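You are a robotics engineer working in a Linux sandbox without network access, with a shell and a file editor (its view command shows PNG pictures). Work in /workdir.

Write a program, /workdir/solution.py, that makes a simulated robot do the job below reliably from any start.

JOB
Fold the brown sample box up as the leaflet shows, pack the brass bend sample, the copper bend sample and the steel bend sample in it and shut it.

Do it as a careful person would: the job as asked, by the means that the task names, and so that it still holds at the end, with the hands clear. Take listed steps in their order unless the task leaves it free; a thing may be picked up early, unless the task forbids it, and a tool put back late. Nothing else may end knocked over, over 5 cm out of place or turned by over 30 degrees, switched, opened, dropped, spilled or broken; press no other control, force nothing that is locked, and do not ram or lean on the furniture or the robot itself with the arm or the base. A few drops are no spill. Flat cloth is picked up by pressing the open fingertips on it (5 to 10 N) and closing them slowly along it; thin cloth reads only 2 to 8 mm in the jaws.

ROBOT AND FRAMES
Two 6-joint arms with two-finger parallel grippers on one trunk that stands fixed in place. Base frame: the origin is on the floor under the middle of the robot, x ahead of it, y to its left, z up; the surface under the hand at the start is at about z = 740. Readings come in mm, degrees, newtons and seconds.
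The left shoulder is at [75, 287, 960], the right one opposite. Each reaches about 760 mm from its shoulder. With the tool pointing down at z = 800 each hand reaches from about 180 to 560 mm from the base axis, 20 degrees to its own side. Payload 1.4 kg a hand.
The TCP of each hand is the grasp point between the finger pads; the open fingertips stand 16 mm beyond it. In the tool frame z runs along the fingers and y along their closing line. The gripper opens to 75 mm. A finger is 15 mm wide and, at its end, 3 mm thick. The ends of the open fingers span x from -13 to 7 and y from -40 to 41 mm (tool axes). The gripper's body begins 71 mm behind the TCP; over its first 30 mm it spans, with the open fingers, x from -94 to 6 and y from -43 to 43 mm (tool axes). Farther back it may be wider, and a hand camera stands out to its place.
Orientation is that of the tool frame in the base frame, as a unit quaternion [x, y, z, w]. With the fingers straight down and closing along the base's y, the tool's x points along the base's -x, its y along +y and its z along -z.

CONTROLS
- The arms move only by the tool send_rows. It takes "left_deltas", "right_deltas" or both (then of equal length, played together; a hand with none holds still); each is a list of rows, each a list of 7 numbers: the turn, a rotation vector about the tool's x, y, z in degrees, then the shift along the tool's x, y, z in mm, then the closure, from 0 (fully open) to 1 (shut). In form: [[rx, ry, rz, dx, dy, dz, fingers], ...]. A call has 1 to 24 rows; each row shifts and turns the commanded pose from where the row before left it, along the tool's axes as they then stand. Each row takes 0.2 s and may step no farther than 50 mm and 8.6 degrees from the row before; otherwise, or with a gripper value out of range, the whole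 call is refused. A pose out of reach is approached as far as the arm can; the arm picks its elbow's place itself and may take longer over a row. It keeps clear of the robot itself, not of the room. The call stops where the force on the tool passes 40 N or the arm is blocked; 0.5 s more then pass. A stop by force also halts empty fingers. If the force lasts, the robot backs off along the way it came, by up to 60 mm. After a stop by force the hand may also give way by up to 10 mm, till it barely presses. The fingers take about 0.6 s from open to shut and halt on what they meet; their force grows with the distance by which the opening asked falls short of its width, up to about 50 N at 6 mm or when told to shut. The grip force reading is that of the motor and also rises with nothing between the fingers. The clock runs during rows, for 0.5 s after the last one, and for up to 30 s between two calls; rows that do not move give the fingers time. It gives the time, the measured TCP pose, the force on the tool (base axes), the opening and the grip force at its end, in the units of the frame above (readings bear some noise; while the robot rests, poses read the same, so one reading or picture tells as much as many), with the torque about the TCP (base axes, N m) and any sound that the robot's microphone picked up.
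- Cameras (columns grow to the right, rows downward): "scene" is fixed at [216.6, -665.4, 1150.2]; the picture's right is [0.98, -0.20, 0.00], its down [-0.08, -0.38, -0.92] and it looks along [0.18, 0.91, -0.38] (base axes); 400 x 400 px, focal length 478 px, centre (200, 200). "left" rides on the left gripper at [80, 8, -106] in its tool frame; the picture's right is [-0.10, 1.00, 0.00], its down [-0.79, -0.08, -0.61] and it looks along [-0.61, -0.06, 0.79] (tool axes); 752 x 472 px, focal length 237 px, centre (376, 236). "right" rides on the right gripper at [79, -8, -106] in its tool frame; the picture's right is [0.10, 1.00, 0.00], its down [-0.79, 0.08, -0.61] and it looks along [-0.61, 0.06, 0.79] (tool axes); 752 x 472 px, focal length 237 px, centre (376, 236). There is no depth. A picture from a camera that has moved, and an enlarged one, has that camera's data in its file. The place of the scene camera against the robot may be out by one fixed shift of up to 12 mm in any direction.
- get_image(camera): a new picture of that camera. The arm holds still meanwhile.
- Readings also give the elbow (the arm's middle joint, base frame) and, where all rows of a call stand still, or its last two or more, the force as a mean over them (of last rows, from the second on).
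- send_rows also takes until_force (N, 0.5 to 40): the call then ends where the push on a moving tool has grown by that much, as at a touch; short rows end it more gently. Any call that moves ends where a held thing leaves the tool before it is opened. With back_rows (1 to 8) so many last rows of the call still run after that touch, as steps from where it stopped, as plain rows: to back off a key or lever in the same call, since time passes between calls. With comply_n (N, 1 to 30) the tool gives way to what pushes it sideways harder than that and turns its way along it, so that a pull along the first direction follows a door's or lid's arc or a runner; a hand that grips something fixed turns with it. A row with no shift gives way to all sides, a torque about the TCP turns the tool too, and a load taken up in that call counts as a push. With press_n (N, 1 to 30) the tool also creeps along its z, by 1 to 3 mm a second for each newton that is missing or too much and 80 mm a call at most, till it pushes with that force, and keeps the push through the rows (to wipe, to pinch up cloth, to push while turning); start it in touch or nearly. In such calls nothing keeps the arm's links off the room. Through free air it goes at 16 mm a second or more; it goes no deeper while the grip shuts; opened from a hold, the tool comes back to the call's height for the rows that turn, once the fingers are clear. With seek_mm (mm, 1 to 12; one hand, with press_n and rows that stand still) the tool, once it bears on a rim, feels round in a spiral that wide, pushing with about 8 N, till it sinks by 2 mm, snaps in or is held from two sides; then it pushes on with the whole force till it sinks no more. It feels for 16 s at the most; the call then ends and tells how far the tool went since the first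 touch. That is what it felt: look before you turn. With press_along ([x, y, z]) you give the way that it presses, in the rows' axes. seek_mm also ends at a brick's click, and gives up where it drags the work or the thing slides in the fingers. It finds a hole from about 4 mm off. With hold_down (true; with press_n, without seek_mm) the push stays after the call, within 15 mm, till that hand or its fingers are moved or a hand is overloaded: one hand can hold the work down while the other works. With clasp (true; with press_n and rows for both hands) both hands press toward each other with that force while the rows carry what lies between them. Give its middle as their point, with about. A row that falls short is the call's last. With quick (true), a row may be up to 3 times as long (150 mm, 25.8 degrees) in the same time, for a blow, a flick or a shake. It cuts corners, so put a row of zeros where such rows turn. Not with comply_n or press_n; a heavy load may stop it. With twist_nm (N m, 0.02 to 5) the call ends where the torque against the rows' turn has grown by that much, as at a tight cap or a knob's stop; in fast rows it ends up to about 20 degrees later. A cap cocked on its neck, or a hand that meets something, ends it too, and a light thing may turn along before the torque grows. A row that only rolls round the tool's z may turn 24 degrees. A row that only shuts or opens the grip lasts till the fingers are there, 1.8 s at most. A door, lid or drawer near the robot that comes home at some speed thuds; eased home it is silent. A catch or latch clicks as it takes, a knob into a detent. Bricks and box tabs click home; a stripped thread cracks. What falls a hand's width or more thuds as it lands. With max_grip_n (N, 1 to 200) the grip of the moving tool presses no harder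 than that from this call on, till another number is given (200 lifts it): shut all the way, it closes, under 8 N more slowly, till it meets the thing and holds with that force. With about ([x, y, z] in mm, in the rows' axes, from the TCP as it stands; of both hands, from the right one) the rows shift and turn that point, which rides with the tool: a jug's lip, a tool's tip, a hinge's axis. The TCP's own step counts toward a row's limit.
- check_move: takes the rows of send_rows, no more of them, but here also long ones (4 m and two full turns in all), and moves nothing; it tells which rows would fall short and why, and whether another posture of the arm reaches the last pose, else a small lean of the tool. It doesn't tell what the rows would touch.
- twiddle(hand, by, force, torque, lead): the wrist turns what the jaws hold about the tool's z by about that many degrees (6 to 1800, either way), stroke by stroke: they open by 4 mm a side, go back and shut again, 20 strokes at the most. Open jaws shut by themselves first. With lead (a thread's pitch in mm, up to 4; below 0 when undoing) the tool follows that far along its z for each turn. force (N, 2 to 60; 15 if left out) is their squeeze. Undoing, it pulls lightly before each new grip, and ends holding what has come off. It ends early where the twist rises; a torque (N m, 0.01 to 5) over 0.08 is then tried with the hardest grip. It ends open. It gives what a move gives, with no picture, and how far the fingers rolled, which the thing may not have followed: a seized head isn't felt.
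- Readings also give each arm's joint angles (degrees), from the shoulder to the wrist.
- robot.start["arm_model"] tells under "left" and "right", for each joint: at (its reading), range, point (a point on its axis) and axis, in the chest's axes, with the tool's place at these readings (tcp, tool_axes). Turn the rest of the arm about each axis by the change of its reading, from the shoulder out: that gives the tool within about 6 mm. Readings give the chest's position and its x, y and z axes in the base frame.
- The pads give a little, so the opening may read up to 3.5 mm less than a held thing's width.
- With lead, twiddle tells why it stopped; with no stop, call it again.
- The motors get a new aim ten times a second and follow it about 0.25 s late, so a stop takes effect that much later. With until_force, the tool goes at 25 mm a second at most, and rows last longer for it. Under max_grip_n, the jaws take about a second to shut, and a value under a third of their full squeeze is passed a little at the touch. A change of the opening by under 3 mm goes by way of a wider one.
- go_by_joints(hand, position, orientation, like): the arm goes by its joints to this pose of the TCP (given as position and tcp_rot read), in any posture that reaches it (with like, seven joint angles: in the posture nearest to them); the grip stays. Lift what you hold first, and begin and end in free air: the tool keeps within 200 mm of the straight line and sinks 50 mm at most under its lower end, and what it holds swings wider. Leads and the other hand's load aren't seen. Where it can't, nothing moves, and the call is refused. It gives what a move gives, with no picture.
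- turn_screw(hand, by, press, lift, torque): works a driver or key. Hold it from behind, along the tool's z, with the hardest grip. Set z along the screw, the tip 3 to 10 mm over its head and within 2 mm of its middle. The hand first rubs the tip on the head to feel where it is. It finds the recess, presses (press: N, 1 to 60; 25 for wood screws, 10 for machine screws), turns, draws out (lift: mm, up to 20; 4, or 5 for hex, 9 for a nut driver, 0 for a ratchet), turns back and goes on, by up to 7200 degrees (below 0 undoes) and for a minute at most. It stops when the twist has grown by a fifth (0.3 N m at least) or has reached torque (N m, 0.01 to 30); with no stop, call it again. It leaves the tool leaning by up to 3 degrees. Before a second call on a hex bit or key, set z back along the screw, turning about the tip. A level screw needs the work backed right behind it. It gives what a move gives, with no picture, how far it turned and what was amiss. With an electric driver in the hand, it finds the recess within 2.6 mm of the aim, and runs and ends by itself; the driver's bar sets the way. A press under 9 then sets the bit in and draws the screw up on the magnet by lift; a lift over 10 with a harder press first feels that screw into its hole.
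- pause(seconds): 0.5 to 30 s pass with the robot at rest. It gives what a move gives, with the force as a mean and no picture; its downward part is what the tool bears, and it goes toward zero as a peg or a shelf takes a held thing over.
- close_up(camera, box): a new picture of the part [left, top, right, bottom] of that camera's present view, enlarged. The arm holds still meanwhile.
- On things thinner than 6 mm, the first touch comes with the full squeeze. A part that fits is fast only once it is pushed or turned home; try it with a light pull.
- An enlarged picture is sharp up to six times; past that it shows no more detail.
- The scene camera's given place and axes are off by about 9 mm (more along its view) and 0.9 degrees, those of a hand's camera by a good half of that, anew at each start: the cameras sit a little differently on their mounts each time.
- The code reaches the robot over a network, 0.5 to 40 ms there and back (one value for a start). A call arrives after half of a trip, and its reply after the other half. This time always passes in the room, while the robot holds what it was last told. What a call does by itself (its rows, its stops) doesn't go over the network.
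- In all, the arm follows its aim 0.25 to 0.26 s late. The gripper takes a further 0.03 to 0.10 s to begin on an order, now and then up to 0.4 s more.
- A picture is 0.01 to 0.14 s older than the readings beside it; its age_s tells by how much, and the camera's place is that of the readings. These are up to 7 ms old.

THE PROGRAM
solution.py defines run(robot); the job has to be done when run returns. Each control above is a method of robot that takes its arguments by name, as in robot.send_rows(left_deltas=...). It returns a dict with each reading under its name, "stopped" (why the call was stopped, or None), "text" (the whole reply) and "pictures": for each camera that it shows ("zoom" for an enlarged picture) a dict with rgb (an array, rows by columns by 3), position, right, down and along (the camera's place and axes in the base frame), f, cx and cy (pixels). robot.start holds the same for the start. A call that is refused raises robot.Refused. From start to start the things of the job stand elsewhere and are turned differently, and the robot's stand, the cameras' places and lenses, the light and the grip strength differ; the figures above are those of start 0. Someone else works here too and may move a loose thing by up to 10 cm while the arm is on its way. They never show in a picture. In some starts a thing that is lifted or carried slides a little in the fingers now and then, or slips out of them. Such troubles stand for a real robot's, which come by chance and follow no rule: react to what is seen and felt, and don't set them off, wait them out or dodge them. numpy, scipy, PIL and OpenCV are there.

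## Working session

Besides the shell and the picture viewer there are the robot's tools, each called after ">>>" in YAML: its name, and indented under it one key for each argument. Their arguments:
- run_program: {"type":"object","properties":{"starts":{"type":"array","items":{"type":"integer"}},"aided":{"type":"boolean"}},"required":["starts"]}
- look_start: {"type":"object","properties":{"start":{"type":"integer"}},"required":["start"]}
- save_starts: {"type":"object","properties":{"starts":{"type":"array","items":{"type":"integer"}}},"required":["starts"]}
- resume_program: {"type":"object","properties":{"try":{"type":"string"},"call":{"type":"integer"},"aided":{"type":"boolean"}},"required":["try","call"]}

Start 0 reads:
clock: 0.0
left_position: [257.1, 90.4, 997.3]
left_tcp_rot: [0.004, 1.0, -0.003, 0.002]
left_ft_force: [-0.4, 0.0, 0.1]
left_wrist_torque: [-0.01, 0.02, 0.01]
left_finger_gap: 74.9
left_gripper_force: 0.1
left_joint angles: [41.0, 10.2, 0.0, 89.5, 79.9, 89.9, 40.5]
left_elbow: [110.2, 255.8, 1220.1]
right_position: [302.4, -137.1, 999.5]
right_tcp_rot: [-0.004, 1.0, 0.006, -0.002]
right_ft_force: [0.0, 0.4, -0.1]
right_wrist_torque: [-0.01, 0.04, -0.04]
right_finger_gap: 74.9
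right_gripper_force: 0.1
right_joint angles: [29.3, 12.6, 0.0, 86.2, 81.1, 89.2, 28.9]
right_elbow: [128.0, -262.1, 1217.9]
chest position: [0.0, 0.1, 960.1]
chest axes: [[1.0, 0.0004, 0.0], [-0.0004, 1.0, 0.0], [0.0, 0.0, 1.0]]
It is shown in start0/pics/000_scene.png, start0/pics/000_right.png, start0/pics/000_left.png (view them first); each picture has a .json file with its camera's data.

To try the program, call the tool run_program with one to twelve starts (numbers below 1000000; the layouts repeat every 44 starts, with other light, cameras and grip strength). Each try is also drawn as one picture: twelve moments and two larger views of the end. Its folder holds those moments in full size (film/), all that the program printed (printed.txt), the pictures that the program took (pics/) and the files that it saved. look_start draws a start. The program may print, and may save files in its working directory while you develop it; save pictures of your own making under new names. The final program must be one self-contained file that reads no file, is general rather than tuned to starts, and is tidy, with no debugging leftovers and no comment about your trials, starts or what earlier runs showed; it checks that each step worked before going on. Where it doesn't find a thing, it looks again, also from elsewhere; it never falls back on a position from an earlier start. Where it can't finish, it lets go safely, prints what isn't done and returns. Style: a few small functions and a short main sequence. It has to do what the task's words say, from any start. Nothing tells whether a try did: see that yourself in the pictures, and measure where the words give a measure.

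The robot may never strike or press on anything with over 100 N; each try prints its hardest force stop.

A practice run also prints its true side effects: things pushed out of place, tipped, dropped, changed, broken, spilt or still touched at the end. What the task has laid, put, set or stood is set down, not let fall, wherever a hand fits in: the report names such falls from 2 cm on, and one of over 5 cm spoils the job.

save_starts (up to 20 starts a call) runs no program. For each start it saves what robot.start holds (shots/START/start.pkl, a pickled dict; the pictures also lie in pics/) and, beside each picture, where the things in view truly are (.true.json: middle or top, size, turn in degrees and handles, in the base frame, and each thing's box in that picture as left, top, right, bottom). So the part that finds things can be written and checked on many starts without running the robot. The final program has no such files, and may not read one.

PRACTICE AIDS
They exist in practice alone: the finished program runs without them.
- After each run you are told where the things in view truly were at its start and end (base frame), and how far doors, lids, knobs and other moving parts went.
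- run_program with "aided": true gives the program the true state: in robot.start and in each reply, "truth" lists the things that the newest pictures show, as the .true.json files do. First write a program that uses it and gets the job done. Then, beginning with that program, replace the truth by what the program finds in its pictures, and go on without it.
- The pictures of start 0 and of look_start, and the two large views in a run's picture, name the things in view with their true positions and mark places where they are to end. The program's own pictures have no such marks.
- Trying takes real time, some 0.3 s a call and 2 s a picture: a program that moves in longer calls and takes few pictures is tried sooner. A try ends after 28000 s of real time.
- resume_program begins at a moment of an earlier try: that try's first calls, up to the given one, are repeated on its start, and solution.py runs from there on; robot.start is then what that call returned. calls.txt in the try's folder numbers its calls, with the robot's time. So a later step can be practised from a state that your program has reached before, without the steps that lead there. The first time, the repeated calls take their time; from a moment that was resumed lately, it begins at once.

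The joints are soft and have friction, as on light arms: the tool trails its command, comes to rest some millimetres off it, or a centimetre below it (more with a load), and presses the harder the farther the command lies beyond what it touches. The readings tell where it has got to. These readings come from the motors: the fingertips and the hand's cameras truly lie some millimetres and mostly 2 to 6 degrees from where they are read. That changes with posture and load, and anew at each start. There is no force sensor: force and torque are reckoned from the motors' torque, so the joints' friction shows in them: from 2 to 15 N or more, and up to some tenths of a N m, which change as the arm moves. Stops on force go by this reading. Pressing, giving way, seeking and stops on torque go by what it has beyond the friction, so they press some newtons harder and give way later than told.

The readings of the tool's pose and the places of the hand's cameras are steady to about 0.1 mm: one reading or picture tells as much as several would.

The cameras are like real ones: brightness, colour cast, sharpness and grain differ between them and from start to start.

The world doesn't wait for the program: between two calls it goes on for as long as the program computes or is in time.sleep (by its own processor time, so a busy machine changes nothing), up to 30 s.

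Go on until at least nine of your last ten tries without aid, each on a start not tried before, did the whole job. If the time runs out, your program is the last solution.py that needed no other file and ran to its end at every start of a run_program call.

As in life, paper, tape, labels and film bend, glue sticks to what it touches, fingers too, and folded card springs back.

```bash
cd /workdir; ls -laR . | head -50; for f in start0/pics/*.json; do echo $f; cat $f; echo; done; nproc; free -g
```

```text
.:
total 16
drwxr-xr-x  4 agent agent 4096 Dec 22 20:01 .
drwxr-xr-x 22 root  root  4096 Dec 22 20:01 ..
drwxr-xr-x  2 agent agent 4096 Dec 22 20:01 pics
drwxr-xr-x  3 agent agent 4096 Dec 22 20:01 start0

./pics:
total 8
drwxr-xr-x 2 agent agent 4096 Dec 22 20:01 .
drwxr-xr-x 4 agent agent 4096 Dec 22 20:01 ..

./start0:
total 12
drwxr-xr-x 3 agent agent 4096 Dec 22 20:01 .
drwxr-xr-x 4 agent agent 4096 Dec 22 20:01 ..
drwxr-xr-x 2 agent agent 4096 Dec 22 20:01 pics

./start0/pics:
total 1200
drwxr-xr-x 2 agent agent   4096 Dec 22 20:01 .
drwxr-xr-x 3 agent agent   4096 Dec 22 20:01 ..
-rw-r--r-- 1 agent agent    197 Jan  1  1970 000_left.json
-rw-r--r-- 1 agent agent 422472 Jan  1  1970 000_left.png
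-rw-r--r-- 1 agent agent    197 Jan  1  1970 000_right.json
-rw-r--r-- 1 agent agent 506997 Jan  1  1970 000_right.png
-rw-r--r-- 1 agent agent    196 Jan  1  1970 000_scene.json
-rw-r--r-- 1 agent agent 272914 Jan  1  1970 000_scene.png
start0/pics/000_left.json
{"position": [176.9, 99.3, 1102.6], "right": [0.1066, 0.9943, -0.0065], "down": [0.7853, -0.0803, 0.6138], "along": [0.6099, -0.0705, -0.7894], "f": 236.7, "cx": 376.0, "cy": 236.0, "age_s": 0.025}
start0/pics/000_right.json
{"position": [223.5, -146.6, 1105.5], "right": [-0.1043, 0.9945, 0.0123], "down": [0.7898, 0.0753, 0.6087], "along": [0.6045, 0.0732, -0.7933], "f": 236.7, "cx": 376.0, "cy": 236.0, "age_s": 0.027}
start0/pics/000_scene.json
{"position": [216.6, -665.4, 1150.2], "right": [0.9808, -0.1952, 0.0], "down": [-0.0751, -0.3774, -0.923], "along": [0.1802, 0.9053, -0.3848], "f": 478.1, "cx": 200.0, "cy": 200.0, "age_s": 0.056}
2
               total        used        free      shared  buff/cache   available
Mem:               3           0           3           0           0           3
Swap:              0           0           0
```

View /workdir/start0/pics/000_scene.png

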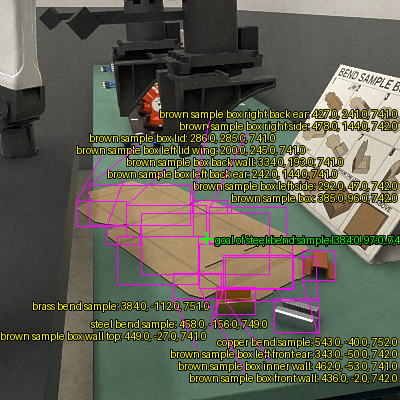

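View /workdir/start0/pics/000_right.png

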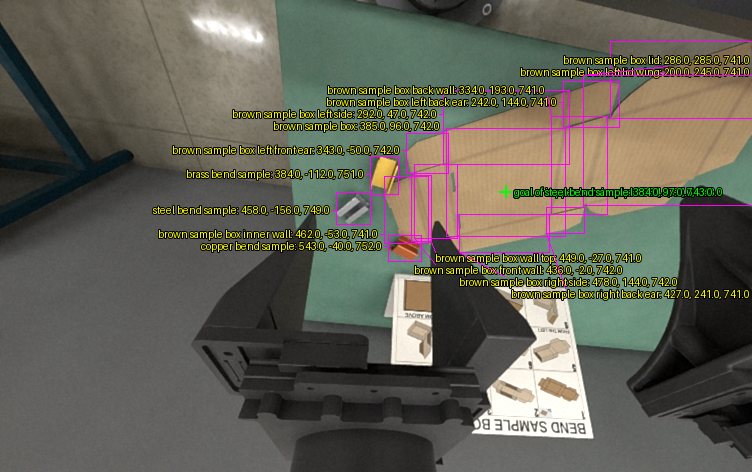

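View /workdir/start0/pics/000_left.png

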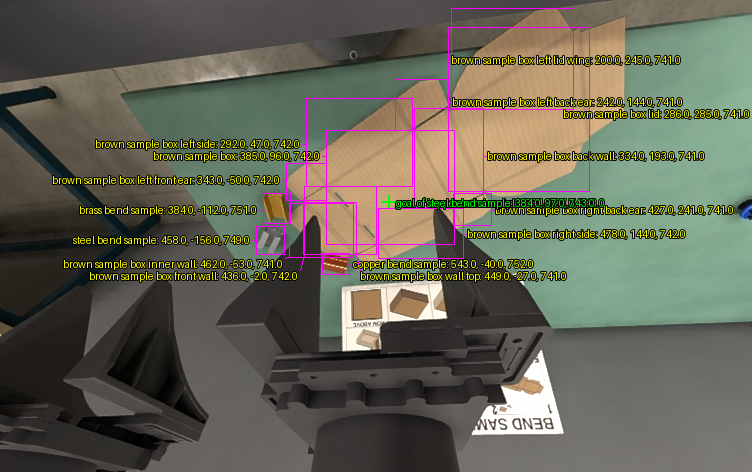

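>>> save_starts:
  starts: [0,1,2,3,4,5,6,7,8,9,10,11,12,13,14,15,16,17,18,19]

```text
shots/0: start.pkl, pics/000_scene.true.json, pics/000_right.true.json, pics/000_left.true.json
shots/1: start.pkl, pics/000_scene.true.json, pics/000_right.true.json, pics/000_left.true.json
shots/2: start.pkl, pics/000_scene.true.json, pics/000_right.true.json, pics/000_left.true.json
shots/3: start.pkl, pics/000_scene.true.json, pics/000_right.true.json, pics/000_left.true.json
shots/4: start.pkl, pics/000_scene.true.json, pics/000_right.true.json, pics/000_left.true.json
shots/5: start.pkl, pics/000_scene.true.json, pics/000_right.true.json, pics/000_left.true.json
shots/6: start.pkl, pics/000_scene.true.json, pics/000_right.true.json, pics/000_left.true.json
shots/7: start.pkl, pics/000_scene.true.json, pics/000_right.true.json, pics/000_left.true.json
shots/8: start.pkl, pics/000_scene.true.json, pics/000_right.true.json, pics/000_left.true.json
shots/9: start.pkl, pics/000_scene.true.json, pics/000_right.true.json, pics/000_left.true.json
shots/10: start.pkl, pics/000_scene.true.json, pics/000_right.true.json, pics/000_left.true.json
shots/11: start.pkl, pics/000_scene.true.json, pics/000_right.true.json, pics/000_left.true.json
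shots/12: start.pkl, pics/000_scene.true.json, pics/000_right.true.json, pics/000_left.true.json
shots/13: start.pkl, pics/000_scene.true.json, pics/000_right.true.json, pics/000_left.true.json
shots/14: start.pkl, pics/000_scene.true.json, pics/000_right.true.json, pics/000_left.true.json
shots/15: start.pkl, pics/000_scene.true.json, pics/000_right.true.json, pics/000_left.true.json
shots/16: start.pkl, pics/000_scene.true.json, pics/000_right.true.json, pics/000_left.true.json
shots/17: start.pkl, pics/000_scene.true.json, pics/000_right.true.json, pics/000_left.true.json
shots/18: start.pkl, pics/000_scene.true.json, pics/000_right.true.json, pics/000_left.true.json
shots/19: start.pkl, pics/000_scene.true.json, pics/000_right.true.json, pics/000_left.true.json
```

```bash
cd /workdir; cat > solution.py <<'E'
import numpy as np
from PIL import Image
def run(robot):
    s=robot.start
    print({k:v for k,v in s.items() if k not in('pictures',)})
    print([m for m in dir(robot) if not m.startswith('_')])
    r=robot.close_up(camera='scene',box=[280,50,400,250])
    print(r['text'])
    r=robot.close_up(camera='scene',box=[310,60,400,150])
    r=robot.close_up(camera='scene',box=[280,120,400,240])
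    r=robot.close_up(camera='scene',box=[60,130,350,350])
    r=robot.close_up(camera='right',box=[370,260,610,450])
    r=robot.close_up(camera='left',box=[250,0,640,290])
E
```

```text
(no output)
```

>>> run_program:
  starts: [0]
  aided: true

```text
start 0: the program ran to its end; ended at 0 s after 6 calls; force stops 0; side effects: none; picture: runs/002_start0/film.png
truly, at the start (base frame, mm): brown sample box middle [385.0, 96.0, 742.0], turned 28.0 degrees; brass bend sample middle [384.0, -112.0, 751.0], turned -7.0 degrees; brown sample box inside top [384.0, 97.0, 743.0], turned 28.0 degrees; copper bend sample middle [543.0, -40.0, 752.0], turned -115.0 degrees; steel bend sample middle [458.0, -156.0, 749.0], turned 141.0 degrees; brown sample box left side middle [292.0, 47.0, 742.0], turned to -0.0 degrees (shut 90.0, open 0.0); brown sample box left back ear middle [242.0, 144.0, 741.0], turned to 0.0 degrees (shut 90.0, open 0.0); brown sample box left front ear middle [343.0, -50.0, 742.0], turned to -0.0 degrees (shut 90.0, open 0.0); brown sample box back wall middle [334.0, 193.0, 741.0], turned to -0.0 degrees (shut 90.0, open 0.0); brown sample box left lid wing middle [200.0, 245.0, 741.0], turned to 0.0 degrees (shut 90.0, open 0.0); brown sample box inner wall middle [462.0, -53.0, 741.0], turned to 0.0 degrees (shut 90.0, open 0.0); brown sample box wall top middle [449.0, -27.0, 741.0], turned to -0.0 degrees (shut 90.0, open 0.0); brown sample box front wall middle [436.0, -2.0, 742.0], turned to -0.0 degrees (shut 90.0, open 0.0); brown sample box lid middle [286.0, 285.0, 741.0], turned to 0.0 degrees (shut 90.0, open 0.0); brown sample box right side middle [478.0, 144.0, 742.0], turned to 0.0 degrees (shut 90.0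, open 0.0); brown sample box right back ear middle [427.0, 241.0, 741.0], turned to 0.0 degrees (shut 90.0, open 0.0)
truly, at the end (base frame, mm): brown sample box middle [385.0, 96.0, 742.0], turned 28.0 degrees; brass bend sample middle [384.0, -112.0, 751.0], turned -7.0 degrees; brown sample box inside top [384.0, 97.0, 743.0], turned 28.0 degrees; copper bend sample middle [543.0, -40.0, 752.0], turned -115.0 degrees; steel bend sample middle [458.0, -156.0, 749.0], turned 141.0 degrees; brown sample box left side middle [292.0, 47.0, 742.0], turned to -0.0 degrees (shut 90.0, open 0.0); brown sample box left back ear middle [242.0, 144.0, 741.0], turned to 0.0 degrees (shut 90.0, open 0.0); brown sample box left front ear middle [343.0, -50.0, 742.0], turned to -0.0 degrees (shut 90.0, open 0.0); brown sample box back wall middle [334.0, 193.0, 741.0], turned to -0.0 degrees (shut 90.0, open 0.0); brown sample box left lid wing middle [200.0, 245.0, 741.0], turned to 0.0 degrees (shut 90.0, open 0.0); brown sample box inner wall middle [462.0, -53.0, 741.0], turned to 0.0 degrees (shut 90.0, open 0.0); brown sample box wall top middle [449.0, -27.0, 741.0], turned to -0.0 degrees (shut 90.0, open 0.0); brown sample box front wall middle [436.0, -2.0, 742.0], turned to -0.0 degrees (shut 90.0, open 0.0); brown sample box lid middle [286.0, 285.0, 741.0], turned to 0.0 degrees (shut 90.0, open 0.0); brown sample box right side middle [478.0, 144.0, 742.0], turned to 0.0 degrees (shut 90.0, open 0.0); brown sample box right back ear middle [427.0, 241.0, 741.0], turned to 0.0 degrees (shut 90.0, open 0.0)
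truly, parts that move: brown sample box left side turns from 90 (shut) to 0 (open) degrees: -0 at the start, -0 to -0 on the way, -0 at the end; brown sample box left back ear turns from 90 (shut) to 0 (open) degrees: 0 at the start, 0 to 0 on the way, 0 at the end; brown sample box left front ear turns from 90 (shut) to 0 (open) degrees: -0 at the start, -0 to -0 on the way, -0 at the end; brown sample box back wall turns from 90 (shut) to 0 (open) degrees: -0 at the start, -0 to -0 on the way, -0 at the end; brown sample box left lid wing turns from 90 (shut) to 0 (open) degrees: 0 at the start, 0 to 0 on the way, 0 at the end; brown sample box inner wall turns from 90 (shut) to 0 (open) degrees: 0 at the start, 0 to 0 on the way, 0 at the end; brown sample box wall top turns from 90 (shut) to 0 (open) degrees: -0 at the start, -0 to -0 on the way, -0 at the end; brown sample box front wall turns from 90 (shut) to 0 (open) degrees: -0 at the start, -0 to -0 on the way, -0 at the end
now': 0.0, 'shut_open': [90.0, 0.0]}, {'name': 'brown sample box wall top', 'centre': [449.0, -27.0, 741.0], 'moves': 'turns', 'axis': [-0.89, -0.46, 0.0], 'pivot': [447.0, -24.0, 742.0], 'now': -0.0, 'shut_open': [90.0, 0.0]}, {'name': 'brown sample box front wall', 'centre': [436.0, -2.0, 742.0], 'moves': 'turns', 'axis': [-0.89, -0.46, 0.0], 'pivot': [424.0, 21.0, 742.0], 'now': -0.0, 'shut_open': [90.0, 0.0]}, {'name': 'brown sample box lid', 'centre': [286.0, 285.0, 741.0], 'moves': 'turns', 'axis': [0.89, 0.46, 0.0], 'pivot': [322.0, 215.0, 741.0], 'now': 0.0, 'shut_open': [90.0, 0.0]}, {'name': 'brown sample box right side', 'centre': [478.0, 144.0, 742.0], 'moves': 'turns', 'axis': [0.46, -0.89, 0.0], 'pivot': [455.0, 132.0, 742.0], 'now': 0.0, 'shut_open': [90.0, 0.0]}, {'name': 'brown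 sample box right back ear', 'centre': [427.0, 241.0, 741.0], 'handles': [[413.0, 258.0, 741.0]], 'moves': 'turns', 'axis': [0.89, 0.46, 0.0], 'pivot': [441.0, 216.0, 741.0], 'now': 0.0, 'shut_open': [90.0, 0.0]}], 'arm_model': {'left': {'at': [40.96, 10.19, 0.0, 89.54, 79.93, 89.89, 40.46], 'range': [[-148.0, 173.0], [-88.0, 118.0], [0.0, 0.0], [2.0, 175.0], [-88.0, 88.0], [2.0, 178.0], [-118.0, 118.0]], 'point': [[60.0, 300.0, -40.9], [75.1, 286.9, 0.0], [75.1, 286.9, 0.0], [110.3, 256.3, 259.8], [300.3, 91.3, 277.6], [330.5, 65.1, 203.8], [300.8, 90.8, 168.3]], 'axis': [[0.0, 0.0, -1.0], [0.6556, 0.7551, 0.0], [0.0, 0.0, 0.0], [0.6556, 0.7551, 0.0], [0.6556, 0.7551, 0.0], [0.7551, -0.6556, 0.0061], [-0.0033, 0.0055, 1.0]], 'slides': [False, False, False, False, False, False, False], 'tcp': [257.2, 90.5, 37.2], 'tool_axes': [[-1.0, 0.0088, -0.0033], [0.0088, 0.9999, -0.0054], [0.0033, -0.0055, -1.0]]}, 'right': {'at': [29.3, 12.59, 0.0, 86.17, 81.08, 89.24, 28.87], 'range': [[-148.0, 173.0], [-88.0, 118.0], [0.0, 0.0], [2.0, 175.0], [-88.0, 88.0], [2.0, 178.0], [-118.0, 118.0]], 'point': [[60.0, -300.0, -40.9], [77.4, -290.2, 0.0], [77.4, -290.2, 0.0], [127.6, -262.0, 257.7], [346.7, -139.1, 279.7], [381.4, -119.6, 205.8], [346.8, -138.5, 170.4]], 'axis': [[0.0, 0.0, 1.0], [-0.4894, 0.8721, 0.0], [0.0, 0.0, 0.0], [-0.4894, 0.8721, 0.0], [-0.4894, 0.8721, 0.0], [-0.8721, -0.4894, -0.0029], [-0.004, 0.0129, -0.9999]], 'slides': [False, False, False, False, False, False, False], 'tcp': [302.3, -137.2, 39.5], 'tool_axes': [[-1.0, -0.0075, 0.0039], [-0.0075, 0.9999, 0.013], [-0.004, 0.0129, -0.9999]]}}}
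['Refused', 'start']
2.00 times; it has an f, cx and cy of its own
```

```bash
cd /workdir; ls -R runs | head -50; cat runs/002_start0/printed.txt | cut -c1-9000; cat runs/002_start0/calls.txt
```

```text
runs:
002_start0

runs/002_start0:
calls.txt
film
film.png
pics
printed.txt
solution.py

runs/002_start0/film:
00_0s.png
01_0s.png
02_0s.png
03_0s.png
04_0s.png
05_0s.png
06_0s.png
07_0s.png
08_0s.png
09_0s.png
10_0s.png
11_0s.png

runs/002_start0/pics:
000_left.json
000_left.png
000_right.json
000_right.png
000_scene.json
000_scene.png
001_zoom.json
001_zoom.png
002_zoom.json
002_zoom.png
003_zoom.json
003_zoom.png
004_zoom.json
004_zoom.png
005_zoom.json
005_zoom.png
006_zoom.json
006_zoom.png
{'stopped': None, 'text': 'clock: 0.0\nleft_position: [257.1, 90.4, 997.3]\nleft_tcp_rot: [0.004, 1.0, -0.003, 0.002]\nleft_ft_force: [-0.4, 0.0, 0.1]\nleft_wrist_torque: [-0.01, 0.02, 0.01]\nleft_finger_gap: 74.9\nleft_gripper_force: 0.1\nleft_joint angles: [41.0, 10.2, 0.0, 89.5, 79.9, 89.9, 40.5]\nleft_elbow: [110.2, 255.8, 1220.1]\nright_position: [302.4, -137.1, 999.5]\nright_tcp_rot: [-0.004, 1.0, 0.006, -0.002]\nright_ft_force: [0.0, 0.4, -0.1]\nright_wrist_torque: [-0.01, 0.04, -0.04]\nright_finger_gap: 74.9\nright_gripper_force: 0.1\nright_joint angles: [29.3, 12.6, 0.0, 86.2, 81.1, 89.2, 28.9]\nright_elbow: [128.0, -262.1, 1217.9]\nchest position: [0.0, 0.1, 960.1]\nchest axes: [[1.0, 0.0004, 0.0], [-0.0004, 1.0, 0.0], [0.0, 0.0, 1.0]]', 'clock': 0.0, 'left_position': [257.1, 90.4, 997.3], 'left_tcp_rot': [0.004, 1.0, -0.003, 0.002], 'left_ft_force': [-0.4, 0.0, 0.1], 'left_wrist_torque': [-0.01, 0.02, 0.01], 'left_finger_gap': 74.9, 'left_gripper_force': 0.1, 'left_joint angles': [41.0, 10.2, 0.0, 89.5, 79.9, 89.9, 40.5], 'left_elbow': [110.2, 255.8, 1220.1], 'right_position':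 [302.4, -137.1, 999.5], 'right_tcp_rot': [-0.004, 1.0, 0.006, -0.002], 'right_ft_force': [0.0, 0.4, -0.1], 'right_wrist_torque': [-0.01, 0.04, -0.04], 'right_finger_gap': 74.9, 'right_gripper_force': 0.1, 'right_joint angles': [29.3, 12.6, 0.0, 86.2, 81.1, 89.2, 28.9], 'right_elbow': [128.0, -262.1, 1217.9], 'chest position': [0.0, 0.1, 960.1], 'chest axes': [[1.0, 0.0004, 0.0], [-0.0004, 1.0, 0.0], [0.0, 0.0, 1.0]], 'truth': [{'name': 'brown sample box', 'centre': [385.0, 96.0, 742.0], 'size': [158.0, 168.0, 3.0], 'yaw': 28.0, 'tilt': 0, 'foot_top_z': [740.0, 743.0]}, {'name': 'brass bend sample', 'centre': [384.0, -112.0, 751.0], 'size': [50.0, 32.0, 19.0], 'yaw': -7.0, 'tilt': 3, 'foot_top_z': [740.0, 762.0]}, {'name': 'brown sample box inside', 'top': [384.0, 97.0, 743.0], 'size': [131.0, 131.0], 'yaw': 28.0}, {'name': 'copper bend sample', 'centre': [543.0, -40.0, 752.0], 'size': [50.0, 50.0, 19.0], 'yaw': -115.0, 'tilt': 5, 'foot_top_z': [740.0, 763.0]}, {'name': 'steel bend sample', 'centre': [458.0, -156.0, 749.0], 'size': [50.0, 36.0, 19.0], 'yaw': 141.0, 'tilt': 0, 'foot_top_z': [740.0, 759.0]}, {'name': 'brown sample box left side', 'centre': [292.0, 47.0, 742.0], 'moves': 'turns', 'axis': [-0.46, 0.89, 0.0], 'pivot': [315.0, 59.0, 742.0], 'now': -0.0, 'shut_open': [90.0, 0.0]}, {'name': 'brown sample box left back ear', 'centre': [242.0, 144.0, 741.0], 'handles': [[240.0, 168.0, 741.0]], 'moves': 'turns', 'axis': [0.89, 0.46, 0.0], 'pivot': [254.0, 118.0, 741.0], 'now': 0.0, 'shut_open': [90.0, 0.0]}, {'name': 'brown sample box left front ear', 'centre': [343.0, -50.0, 742.0], 'handles': [[363.0, -66.0, 742.0]], 'moves': 'turns', 'axis': [-0.89, -0.46, 0.0], 'pivot': [329.0, -25.0, 742.0], 'now': -0.0, 'shut_open': [90.0, 0.0]}, {'name': 'brown sample box back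 wall', 'centre': [334.0, 193.0, 741.0], 'moves': 'turns', 'axis': [0.89, 0.46, 0.0], 'pivot': [346.0, 170.0, 741.0], 'now': -0.0, 'shut_open': [90.0, 0.0]}, {'name': 'brown sample box left lid wing', 'centre': [200.0, 245.0, 741.0], 'handles': [[181.0, 248.0, 741.0]], 'moves': 'turns', 'axis': [-0.46, 0.89, 0.0], 'pivot': [219.0, 251.0, 741.0], 'now': 0.0, 'shut_open': [90.0, 0.0]}, {'name': 'brown sample box inner wall', 'centre': [462.0, -53.0, 741.0], 'handles': [[470.0, -68.0, 741.0]], 'moves': 'turns', 'axis': [-0.89, -0.46, 0.0], 'pivot': [451.0, -30.0, 741.0], 'now': 0.0, 'shut_open': [90.0, 0.0]}, {'name': 'brown sample box wall top', 'centre': [449.0, -27.0, 741.0], 'moves': 'turns', 'axis': [-0.89, -0.46, 0.0], 'pivot': [447.0, -24.0, 742.0], 'now': -0.0, 'shut_open': [90.0, 0.0]}, {'name': 'brown sample box front wall', 'centre': [436.0, -2.0, 742.0], 'moves': 'turns', 'axis': [-0.89, -0.46, 0.0], 'pivot': [424.0, 21.0, 742.0], 'now': -0.0, 'shut_open': [90.0, 0.0]}, {'name': 'brown sample box lid', 'centre': [286.0, 285.0, 741.0], 'moves': 'turns', 'axis': [0.89, 0.46, 0.0], 'pivot': [322.0, 215.0, 741.0], 'now': 0.0, 'shut_open': [90.0, 0.0]}, {'name': 'brown sample box right side', 'centre': [478.0, 144.0, 742.0], 'moves': 'turns', 'axis': [0.46, -0.89, 0.0], 'pivot': [455.0, 132.0, 742.0], 'now': 0.0, 'shut_open': [90.0, 0.0]}, {'name': 'brown sample box right back ear', 'centre': [427.0, 241.0, 741.0], 'handles': [[413.0, 258.0, 741.0]], 'moves': 'turns', 'axis': [0.89, 0.46, 0.0], 'pivot': [441.0, 216.0, 741.0], 'now': 0.0, 'shut_open': [90.0, 0.0]}], 'arm_model': {'left': {'at': [40.96, 10.19, 0.0, 89.54, 79.93, 89.89, 40.46], 'range': [[-148.0, 173.0], [-88.0, 118.0], [0.0, 0.0], [2.0, 175.0], [-88.0, 88.0], [2.0, 178.0], [-118.0, 118.0]], 'point': [[60.0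, 300.0, -40.9], [75.1, 286.9, 0.0], [75.1, 286.9, 0.0], [110.3, 256.3, 259.8], [300.3, 91.3, 277.6], [330.5, 65.1, 203.8], [300.8, 90.8, 168.3]], 'axis': [[0.0, 0.0, -1.0], [0.6556, 0.7551, 0.0], [0.0, 0.0, 0.0], [0.6556, 0.7551, 0.0], [0.6556, 0.7551, 0.0], [0.7551, -0.6556, 0.0061], [-0.0033, 0.0055, 1.0]], 'slides': [False, False, False, False, False, False, False], 'tcp': [257.2, 90.5, 37.2], 'tool_axes': [[-1.0, 0.0088, -0.0033], [0.0088, 0.9999, -0.0054], [0.0033, -0.0055, -1.0]]}, 'right': {'at': [29.3, 12.59, 0.0, 86.17, 81.08, 89.24, 28.87], 'range': [[-148.0, 173.0], [-88.0, 118.0], [0.0, 0.0], [2.0, 175.0], [-88.0, 88.0], [2.0, 178.0], [-118.0, 118.0]], 'point': [[60.0, -300.0, -40.9], [77.4, -290.2, 0.0], [77.4, -290.2, 0.0], [127.6, -262.0, 257.7], [346.7, -139.1, 279.7], [381.4, -119.6, 205.8], [346.8, -138.5, 170.4]], 'axis': [[0.0, 0.0, 1.0], [-0.4894, 0.8721, 0.0], [0.0, 0.0, 0.0], [-0.4894, 0.8721, 0.0], [-0.4894, 0.8721, 0.0], [-0.8721, -0.4894, -0.0029], [-0.004, 0.0129, -0.9999]], 'slides': [False, False, False, False, False, False, False], 'tcp': [302.3, -137.2, 39.5], 'tool_axes': [[-1.0, -0.0075, 0.0039], [-0.0075, 0.9999, 0.013], [-0.004, 0.0129, -0.9999]]}}}
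['Refused', 'start']
2.00 times; it has an f, cx and cy of its own
1 0.1 s close_up
2 0.1 s close_up
3 0.1 s close_up
4 0.1 s close_up
5 0.2 s close_up
6 0.2 s close_up
```

View /workdir/runs/002_start0/pics/001_zoom.png

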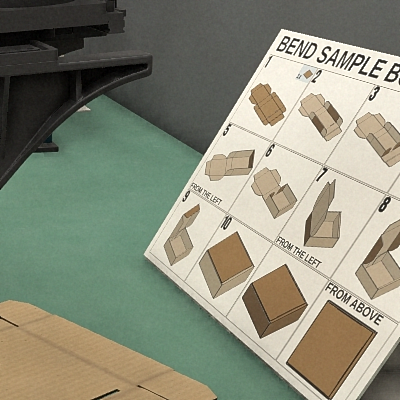

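View /workdir/runs/002_start0/pics/004_zoom.png

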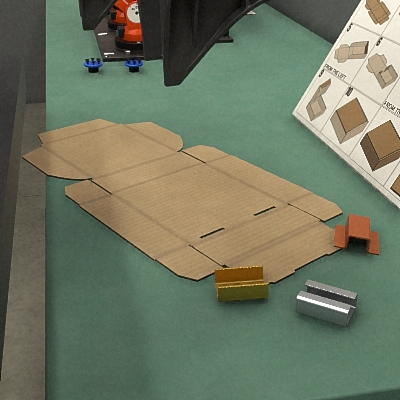

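View /workdir/runs/002_start0/pics/005_zoom.png

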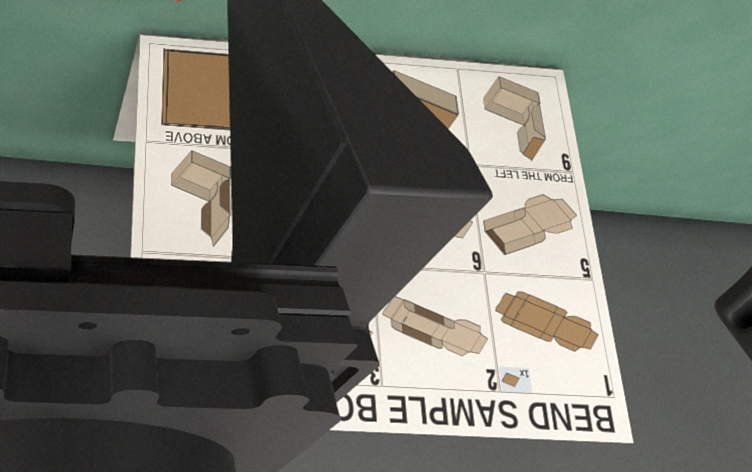

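View /workdir/runs/002_start0/pics/006_zoom.png

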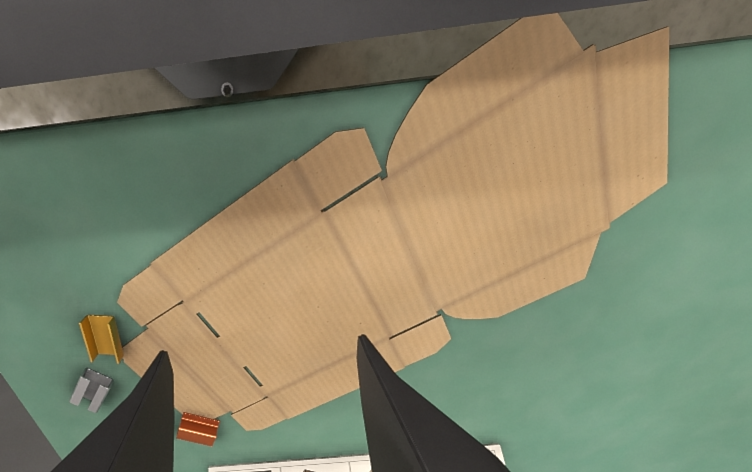

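View /workdir/runs/002_start0/film.png

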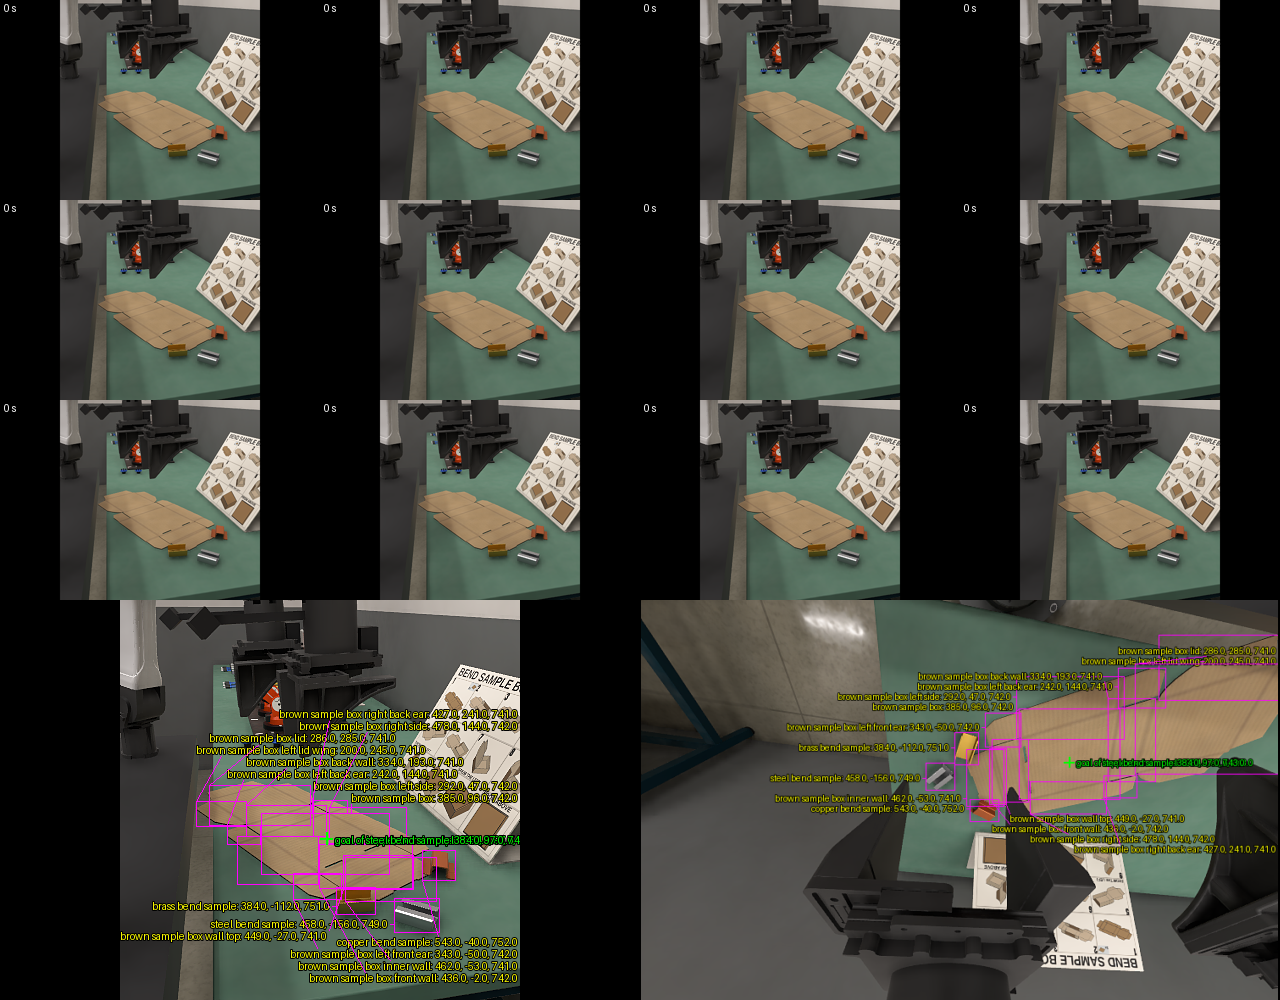

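```bash
cd /workdir; cat > /tmp/a.py <<'E'
import json,glob,pickle
import numpy as np
for s in range(20):
    T={}
    for c in ('scene','left','right'):
        d=json.load(open(f'shots/{s}/pics/000_{c}.true.json'))
        if s==0 and c=='scene': print(type(d), d if len(str(d))<600 else str(d)[:600])
        for t in (d if isinstance(d,list) else d['things']):
            T[t['name']]=t
    st=pickle.load(open(f'shots/{s}/start.pkl','rb'))
    b=T.get('brown sample box')
    print(s,b['centre'],b['size'],b['yaw'],'|',[ (n[:6],t['centre'],t['size'],t['yaw']) for n,t in T.items() if 'bend' in n], [n for n in T if 'box' not in n and 'bend' not in n], len(T))
    print('    ',st['left_position'],st['right_position'],st['pictures']['scene']['position'],st['pictures']['scene']['f'],st['pictures']['left']['f'])
E
python3 /tmp/a.py
python3 - <<'E'
from PIL import Image
W=Image.new('RGB',(400*5,400*4))
for s in range(20):
    W.paste(Image.open(f'/workdir/shots/{s}/pics/000_scene.png'),(400*(s%5),400*(s//5)))
W.save('/tmp/scenes.png')
W=Image.new('RGB',(500*4,314*5))
for s in range(20):
    W.paste(Image.open(f'/workdir/shots/{s}/pics/000_left.png').resize((500,314)),(500*(s%4),314*(s//4)))
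W.save('/tmp/lefts.png')
E
```

```text
<class 'dict'> {'time_s': 0.0, 'things': [{'name': 'brown sample box', 'centre': [385.0, 96.0, 742.0], 'size': [158.0, 168.0, 3.0], 'yaw': 28.0, 'tilt': 0, 'foot_top_z': [740.0, 743.0], 'box': [141, 213, 269, 274]}, {'name': 'brass bend sample', 'centre': [384.0, -112.0, 751.0], 'size': [50.0, 32.0, 19.0], 'yaw': -7.0, 'tilt': 3, 'foot_top_z': [740.0, 762.0], 'box': [216, 287, 255, 314]}, {'name': 'brown sample box inside', 'top': [384.0, 97.0, 743.0], 'size': [131.0, 131.0], 'yaw': 28.0}, {'name': 'copper bend sample', 'centre': [543.0, -40.0, 752.0], 'size': [50.0, 50.0, 19.0], 'yaw': -115.0, 'tilt': 5, 'f
0 [385.0, 96.0, 742.0] [158.0, 168.0, 3.0] 28.0 | [('brass ', [384.0, -112.0, 751.0], [50.0, 32.0, 19.0], -7.0), ('copper', [543.0, -40.0, 752.0], [50.0, 50.0, 19.0], -115.0), ('steel ', [458.0, -156.0, 749.0], [50.0, 36.0, 19.0], 141.0)] [] 16
     [257.1, 90.4, 997.3] [302.4, -137.1, 999.5] [ 216.6 -665.4 1150.2] 478.1 236.7
1 [368.0, 141.0, 742.0] [158.0, 168.0, 3.0] -18.0 | [('brass ', [394.0, -108.0, 749.0], [50.0, 32.0, 19.0], 69.0), ('copper', [444.0, -214.0, 749.0], [50.0, 50.0, 19.0], 174.0), ('steel ', [549.0, -111.0, 749.0], [50.0, 36.0, 19.0], 128.0)] [] 16
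     [312.2, 125.7, 955.4] [287.2, -169.8, 992.8] [ 115.   871.6 1132.8] 470.2 236.7
2 [380.0, -23.0, 741.0] [158.0, 168.0, 3.0] 35.0 | [('brass ', [658.0, -166.0, 749.0], [50.0, 32.0, 19.0], -63.0), ('copper', [608.0, -285.0, 749.0], [50.0, 50.0, 19.0], 27.0), ('steel ', [381.0, -221.0, 751.0], [50.0, 36.0, 19.0], -172.0)] [] 16
     [271.9, 22.2, 952.8] [361.6, -269.1, 950.7] [  84.4  810.1 1162.1] 491.2 236.7
3 [336.0, 87.0, 742.0] [158.0, 168.0, 3.0] 22.0 | [('brass ', [468.0, -285.0, 749.0], [50.0, 32.0, 19.0], -171.0), ('copper', [278.0, -209.0, 749.0], [50.0, 50.0, 19.0], -46.0), ('steel ', [255.0, -308.0, 749.0], [50.0, 36.0, 19.0], -121.0)] [] 16
     [273.8, 9.0, 958.0] [305.6, -248.8, 1002.0] [ 116.7 -218.3 1778.3] 331.9 236.7
4 [285.0, 48.0, 742.0] [158.0, 168.0, 3.0] -21.0 | [('brass ', [369.0, -170.0, 749.0], [50.0, 32.0, 19.0], 164.0), ('copper', [345.0, -264.0, 749.0], [50.0, 50.0, 19.0], 140.0), ('steel ', [470.0, -199.0, 749.0], [50.0, 36.0, 19.0], -103.0)] [] 16
     [271.6, 23.7, 957.8] [328.9, -274.3, 1013.0] [  87.   763.2 1241.3] 404.5 236.7
5 [444.0, 33.0, 742.0] [158.0, 168.0, 3.0] 13.0 | [('brass ', [360.0, -202.0, 749.0], [50.0, 32.0, 19.0], 135.0), ('copper', [257.0, -78.0, 749.0], [50.0, 50.0, 19.0], 151.0), ('steel ', [597.0, -170.0, 749.0], [50.0, 36.0, 19.0], -6.0)] [] 16
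     [267.7, 58.4, 955.9] [367.2, -278.8, 956.0] [ -86.7  737.1 1200.7] 357.0 236.7
6 [404.0, 216.0, 742.0] [158.0, 168.0, 3.0] -6.0 | [('brass ', [473.0, -89.0, 749.0], [50.0, 32.0, 19.0], 19.0), ('copper', [298.0, -146.0, 749.0], [50.0, 50.0, 19.0], 78.0), ('steel ', [482.0, -206.0, 749.0], [50.0, 36.0, 19.0], -179.0)] [] 16
     [347.9, 187.4, 956.0] [259.8, -462.5, 985.3] [ 325.7  962.  1223.7] 385.0 236.7
7 [449.0, 138.0, 742.0] [158.0, 168.0, 3.0] 22.0 | [('brass ', [455.0, -259.0, 749.0], [50.0, 32.0, 19.0], 77.0), ('copper', [550.0, -139.0, 749.0], [50.0, 50.0, 19.0], -167.0), ('steel ', [442.0, -149.0, 749.0], [50.0, 36.0, 19.0], -131.0)] [] 16
     [313.5, 122.4, 977.0] [349.5, -180.9, 955.5] [ -33.6 1618.7 1256.5] 549.5 236.7
8 [378.0, 143.0, 742.0] [158.0, 168.0, 3.0] -9.0 | [('brass ', [462.0, -121.0, 749.0], [50.0, 32.0, 19.0], -149.0), ('copper', [438.0, -255.0, 749.0], [50.0, 50.0, 19.0], -148.0), ('steel ', [293.0, -233.0, 749.0], [50.0, 36.0, 19.0], 76.0)] [] 16
     [257.3, 90.4, 1004.1] [286.4, -171.0, 993.2] [ 309.4 1235.7 1345.9] 549.5 236.7
9 [310.0, 189.0, 742.0] [158.0, 168.0, 3.0] -2.0 | [('brass ', [350.0, -127.0, 749.0], [50.0, 32.0, 19.0], 131.0), ('copper', [329.0, -218.0, 749.0], [50.0, 50.0, 19.0], -175.0), ('steel ', [446.0, -138.0, 749.0], [50.0, 36.0, 19.0], -102.0)] [] 16
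     [306.3, 132.8, 1008.1] [316.5, -99.3, 956.6] [ 146.9  908.  1257.4] 454.1 236.7
10 [415.0, 276.0, 742.0] [158.0, 168.0, 3.0] -7.0 | [('brass ', [592.0, 27.0, 749.0], [50.0, 32.0, 19.0], -100.0), ('copper', [459.0, -43.0, 749.0], [50.0, 50.0, 19.0], -160.0), ('steel ', [627.0, -51.0, 749.0], [50.0, 36.0, 19.0], -106.0)] [] 16
     [284.8, 269.2, 955.2] [295.5, -405.3, 953.1] [  27.  1353.4 1101.2] 549.5 236.7
11 [323.0, 50.0, 742.0] [158.0, 168.0, 3.0] -12.0 | [('brass ', [385.0, -201.0, 749.0], [50.0, 32.0, 19.0], -130.0), ('copper', [308.0, -187.0, 749.0], [50.0, 50.0, 19.0], 112.0), ('steel ', [476.0, -133.0, 749.0], [50.0, 36.0, 19.0], -39.0)] [] 16
     [271.2, 36.6, 957.3] [299.6, -255.2, 955.0] [ 4.3300e+01 -4.0000e-01  1.7359e+03] 421.7 236.7
12 [489.0, 232.0, 741.0] [158.0, 168.0, 3.0] 7.0 | [('brass ', [513.0, -93.0, 749.0], [50.0, 32.0, 19.0], -150.0), ('copper', [425.0, -90.0, 749.0], [50.0, 50.0, 19.0], -131.0), ('steel ', [662.0, -54.0, 749.0], [50.0, 36.0, 19.0], -149.0)] [] 16
     [305.7, 130.7, 950.7] [314.0, -106.2, 951.2] [ 324.2 1031.1 1179. ] 476.8 236.7
13 [410.0, 108.0, 742.0] [158.0, 168.0, 3.0] -9.0 | [('brass ', [328.0, -221.0, 749.0], [50.0, 32.0, 19.0], 119.0), ('copper', [410.0, -242.0, 749.0], [50.0, 50.0, 19.0], 131.0), ('steel ', [470.0, -155.0, 749.0], [50.0, 36.0, 19.0], -16.0)] [] 16
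     [267.9, 57.1, 956.4] [281.4, -180.2, 1006.0] [ 102.6 -694.2 1126.3] 549.5 236.7
14 [314.0, 127.0, 742.0] [158.0, 168.0, 3.0] -2.0 | [('brass ', [486.0, -174.0, 749.0], [50.0, 32.0, 19.0], -105.0), ('copper', [374.0, -186.0, 749.0], [50.0, 50.0, 19.0], -16.0), ('steel ', [502.0, -55.0, 749.0], [50.0, 36.0, 19.0], 69.0)] [] 16
     [259.0, 80.0, 1008.4] [346.7, -186.9, 955.8] [ 103.3  862.7 1232.2] 452.1 236.7
15 [447.0, 9.0, 742.0] [158.0, 168.0, 3.0] -4.0 | [('brass ', [391.0, -248.0, 749.0], [50.0, 32.0, 19.0], 61.0), ('copper', [396.0, -131.0, 752.0], [50.0, 50.0, 19.0], -81.0), ('steel ', [257.0, -196.0, 749.0], [50.0, 36.0, 19.0], 49.0)] [] 16
     [327.5, 74.0, 951.5] [321.0, -229.3, 950.4] [ 300.5  834.9 1103.9] 517.6 236.7
16 [503.0, 272.0, 742.0] [158.0, 168.0, 3.0] 12.0 | [('brass ', [364.0, 7.0, 749.0], [50.0, 32.0, 19.0], 12.0), ('copper', [494.0, -77.0, 749.0], [50.0, 50.0, 19.0], -78.0), ('steel ', [399.0, -71.0, 749.0], [50.0, 36.0, 19.0], -86.0)] [] 16
     [317.8, 237.4, 954.9] [323.6, -78.4, 956.2] [-131.5  881.2 1201.3] 394.9 236.7
17 [286.0, 229.0, 741.0] [158.0, 168.0, 3.0] -9.0 | [('brass ', [438.0, -103.0, 749.0], [50.0, 32.0, 19.0], -159.0), ('copper', [211.0, -69.0, 749.0], [50.0, 50.0, 19.0], -111.0), ('steel ', [340.0, -74.0, 749.0], [50.0, 36.0, 19.0], 4.0)] [] 16
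     [325.0, 223.7, 950.2] [265.9, -52.8, 951.3] [ 119.3 1045.4 1107.1] 446.5 236.7
18 [521.0, 148.0, 741.0] [158.0, 168.0, 3.0] 11.0 | [('brass ', [419.0, -74.0, 749.0], [50.0, 32.0, 19.0], 178.0), ('copper', [507.0, -75.0, 751.0], [50.0, 50.0, 19.0], 147.0), ('steel ', [727.0, -99.0, 749.0], [50.0, 36.0, 19.0], 60.0)] [] 16
     [350.1, 183.4, 950.9] [338.3, -505.5, 951.4] [ -71.8  770.1 1085.7] 387.7 236.7
19 [422.0, 109.0, 742.0] [158.0, 168.0, 3.0] 60.0 | [('brass ', [483.0, -129.0, 749.0], [50.0, 32.0, 19.0], -67.0), ('copper', [587.0, -200.0, 749.0], [50.0, 50.0, 19.0], -133.0), ('steel ', [398.0, -204.0, 749.0], [50.0, 36.0, 19.0], 139.0)] [] 16
     [268.0, 58.2, 956.7] [345.7, -253.4, 955.7] [  323.7 -1092.1  1290.2] 549.5 236.7
```

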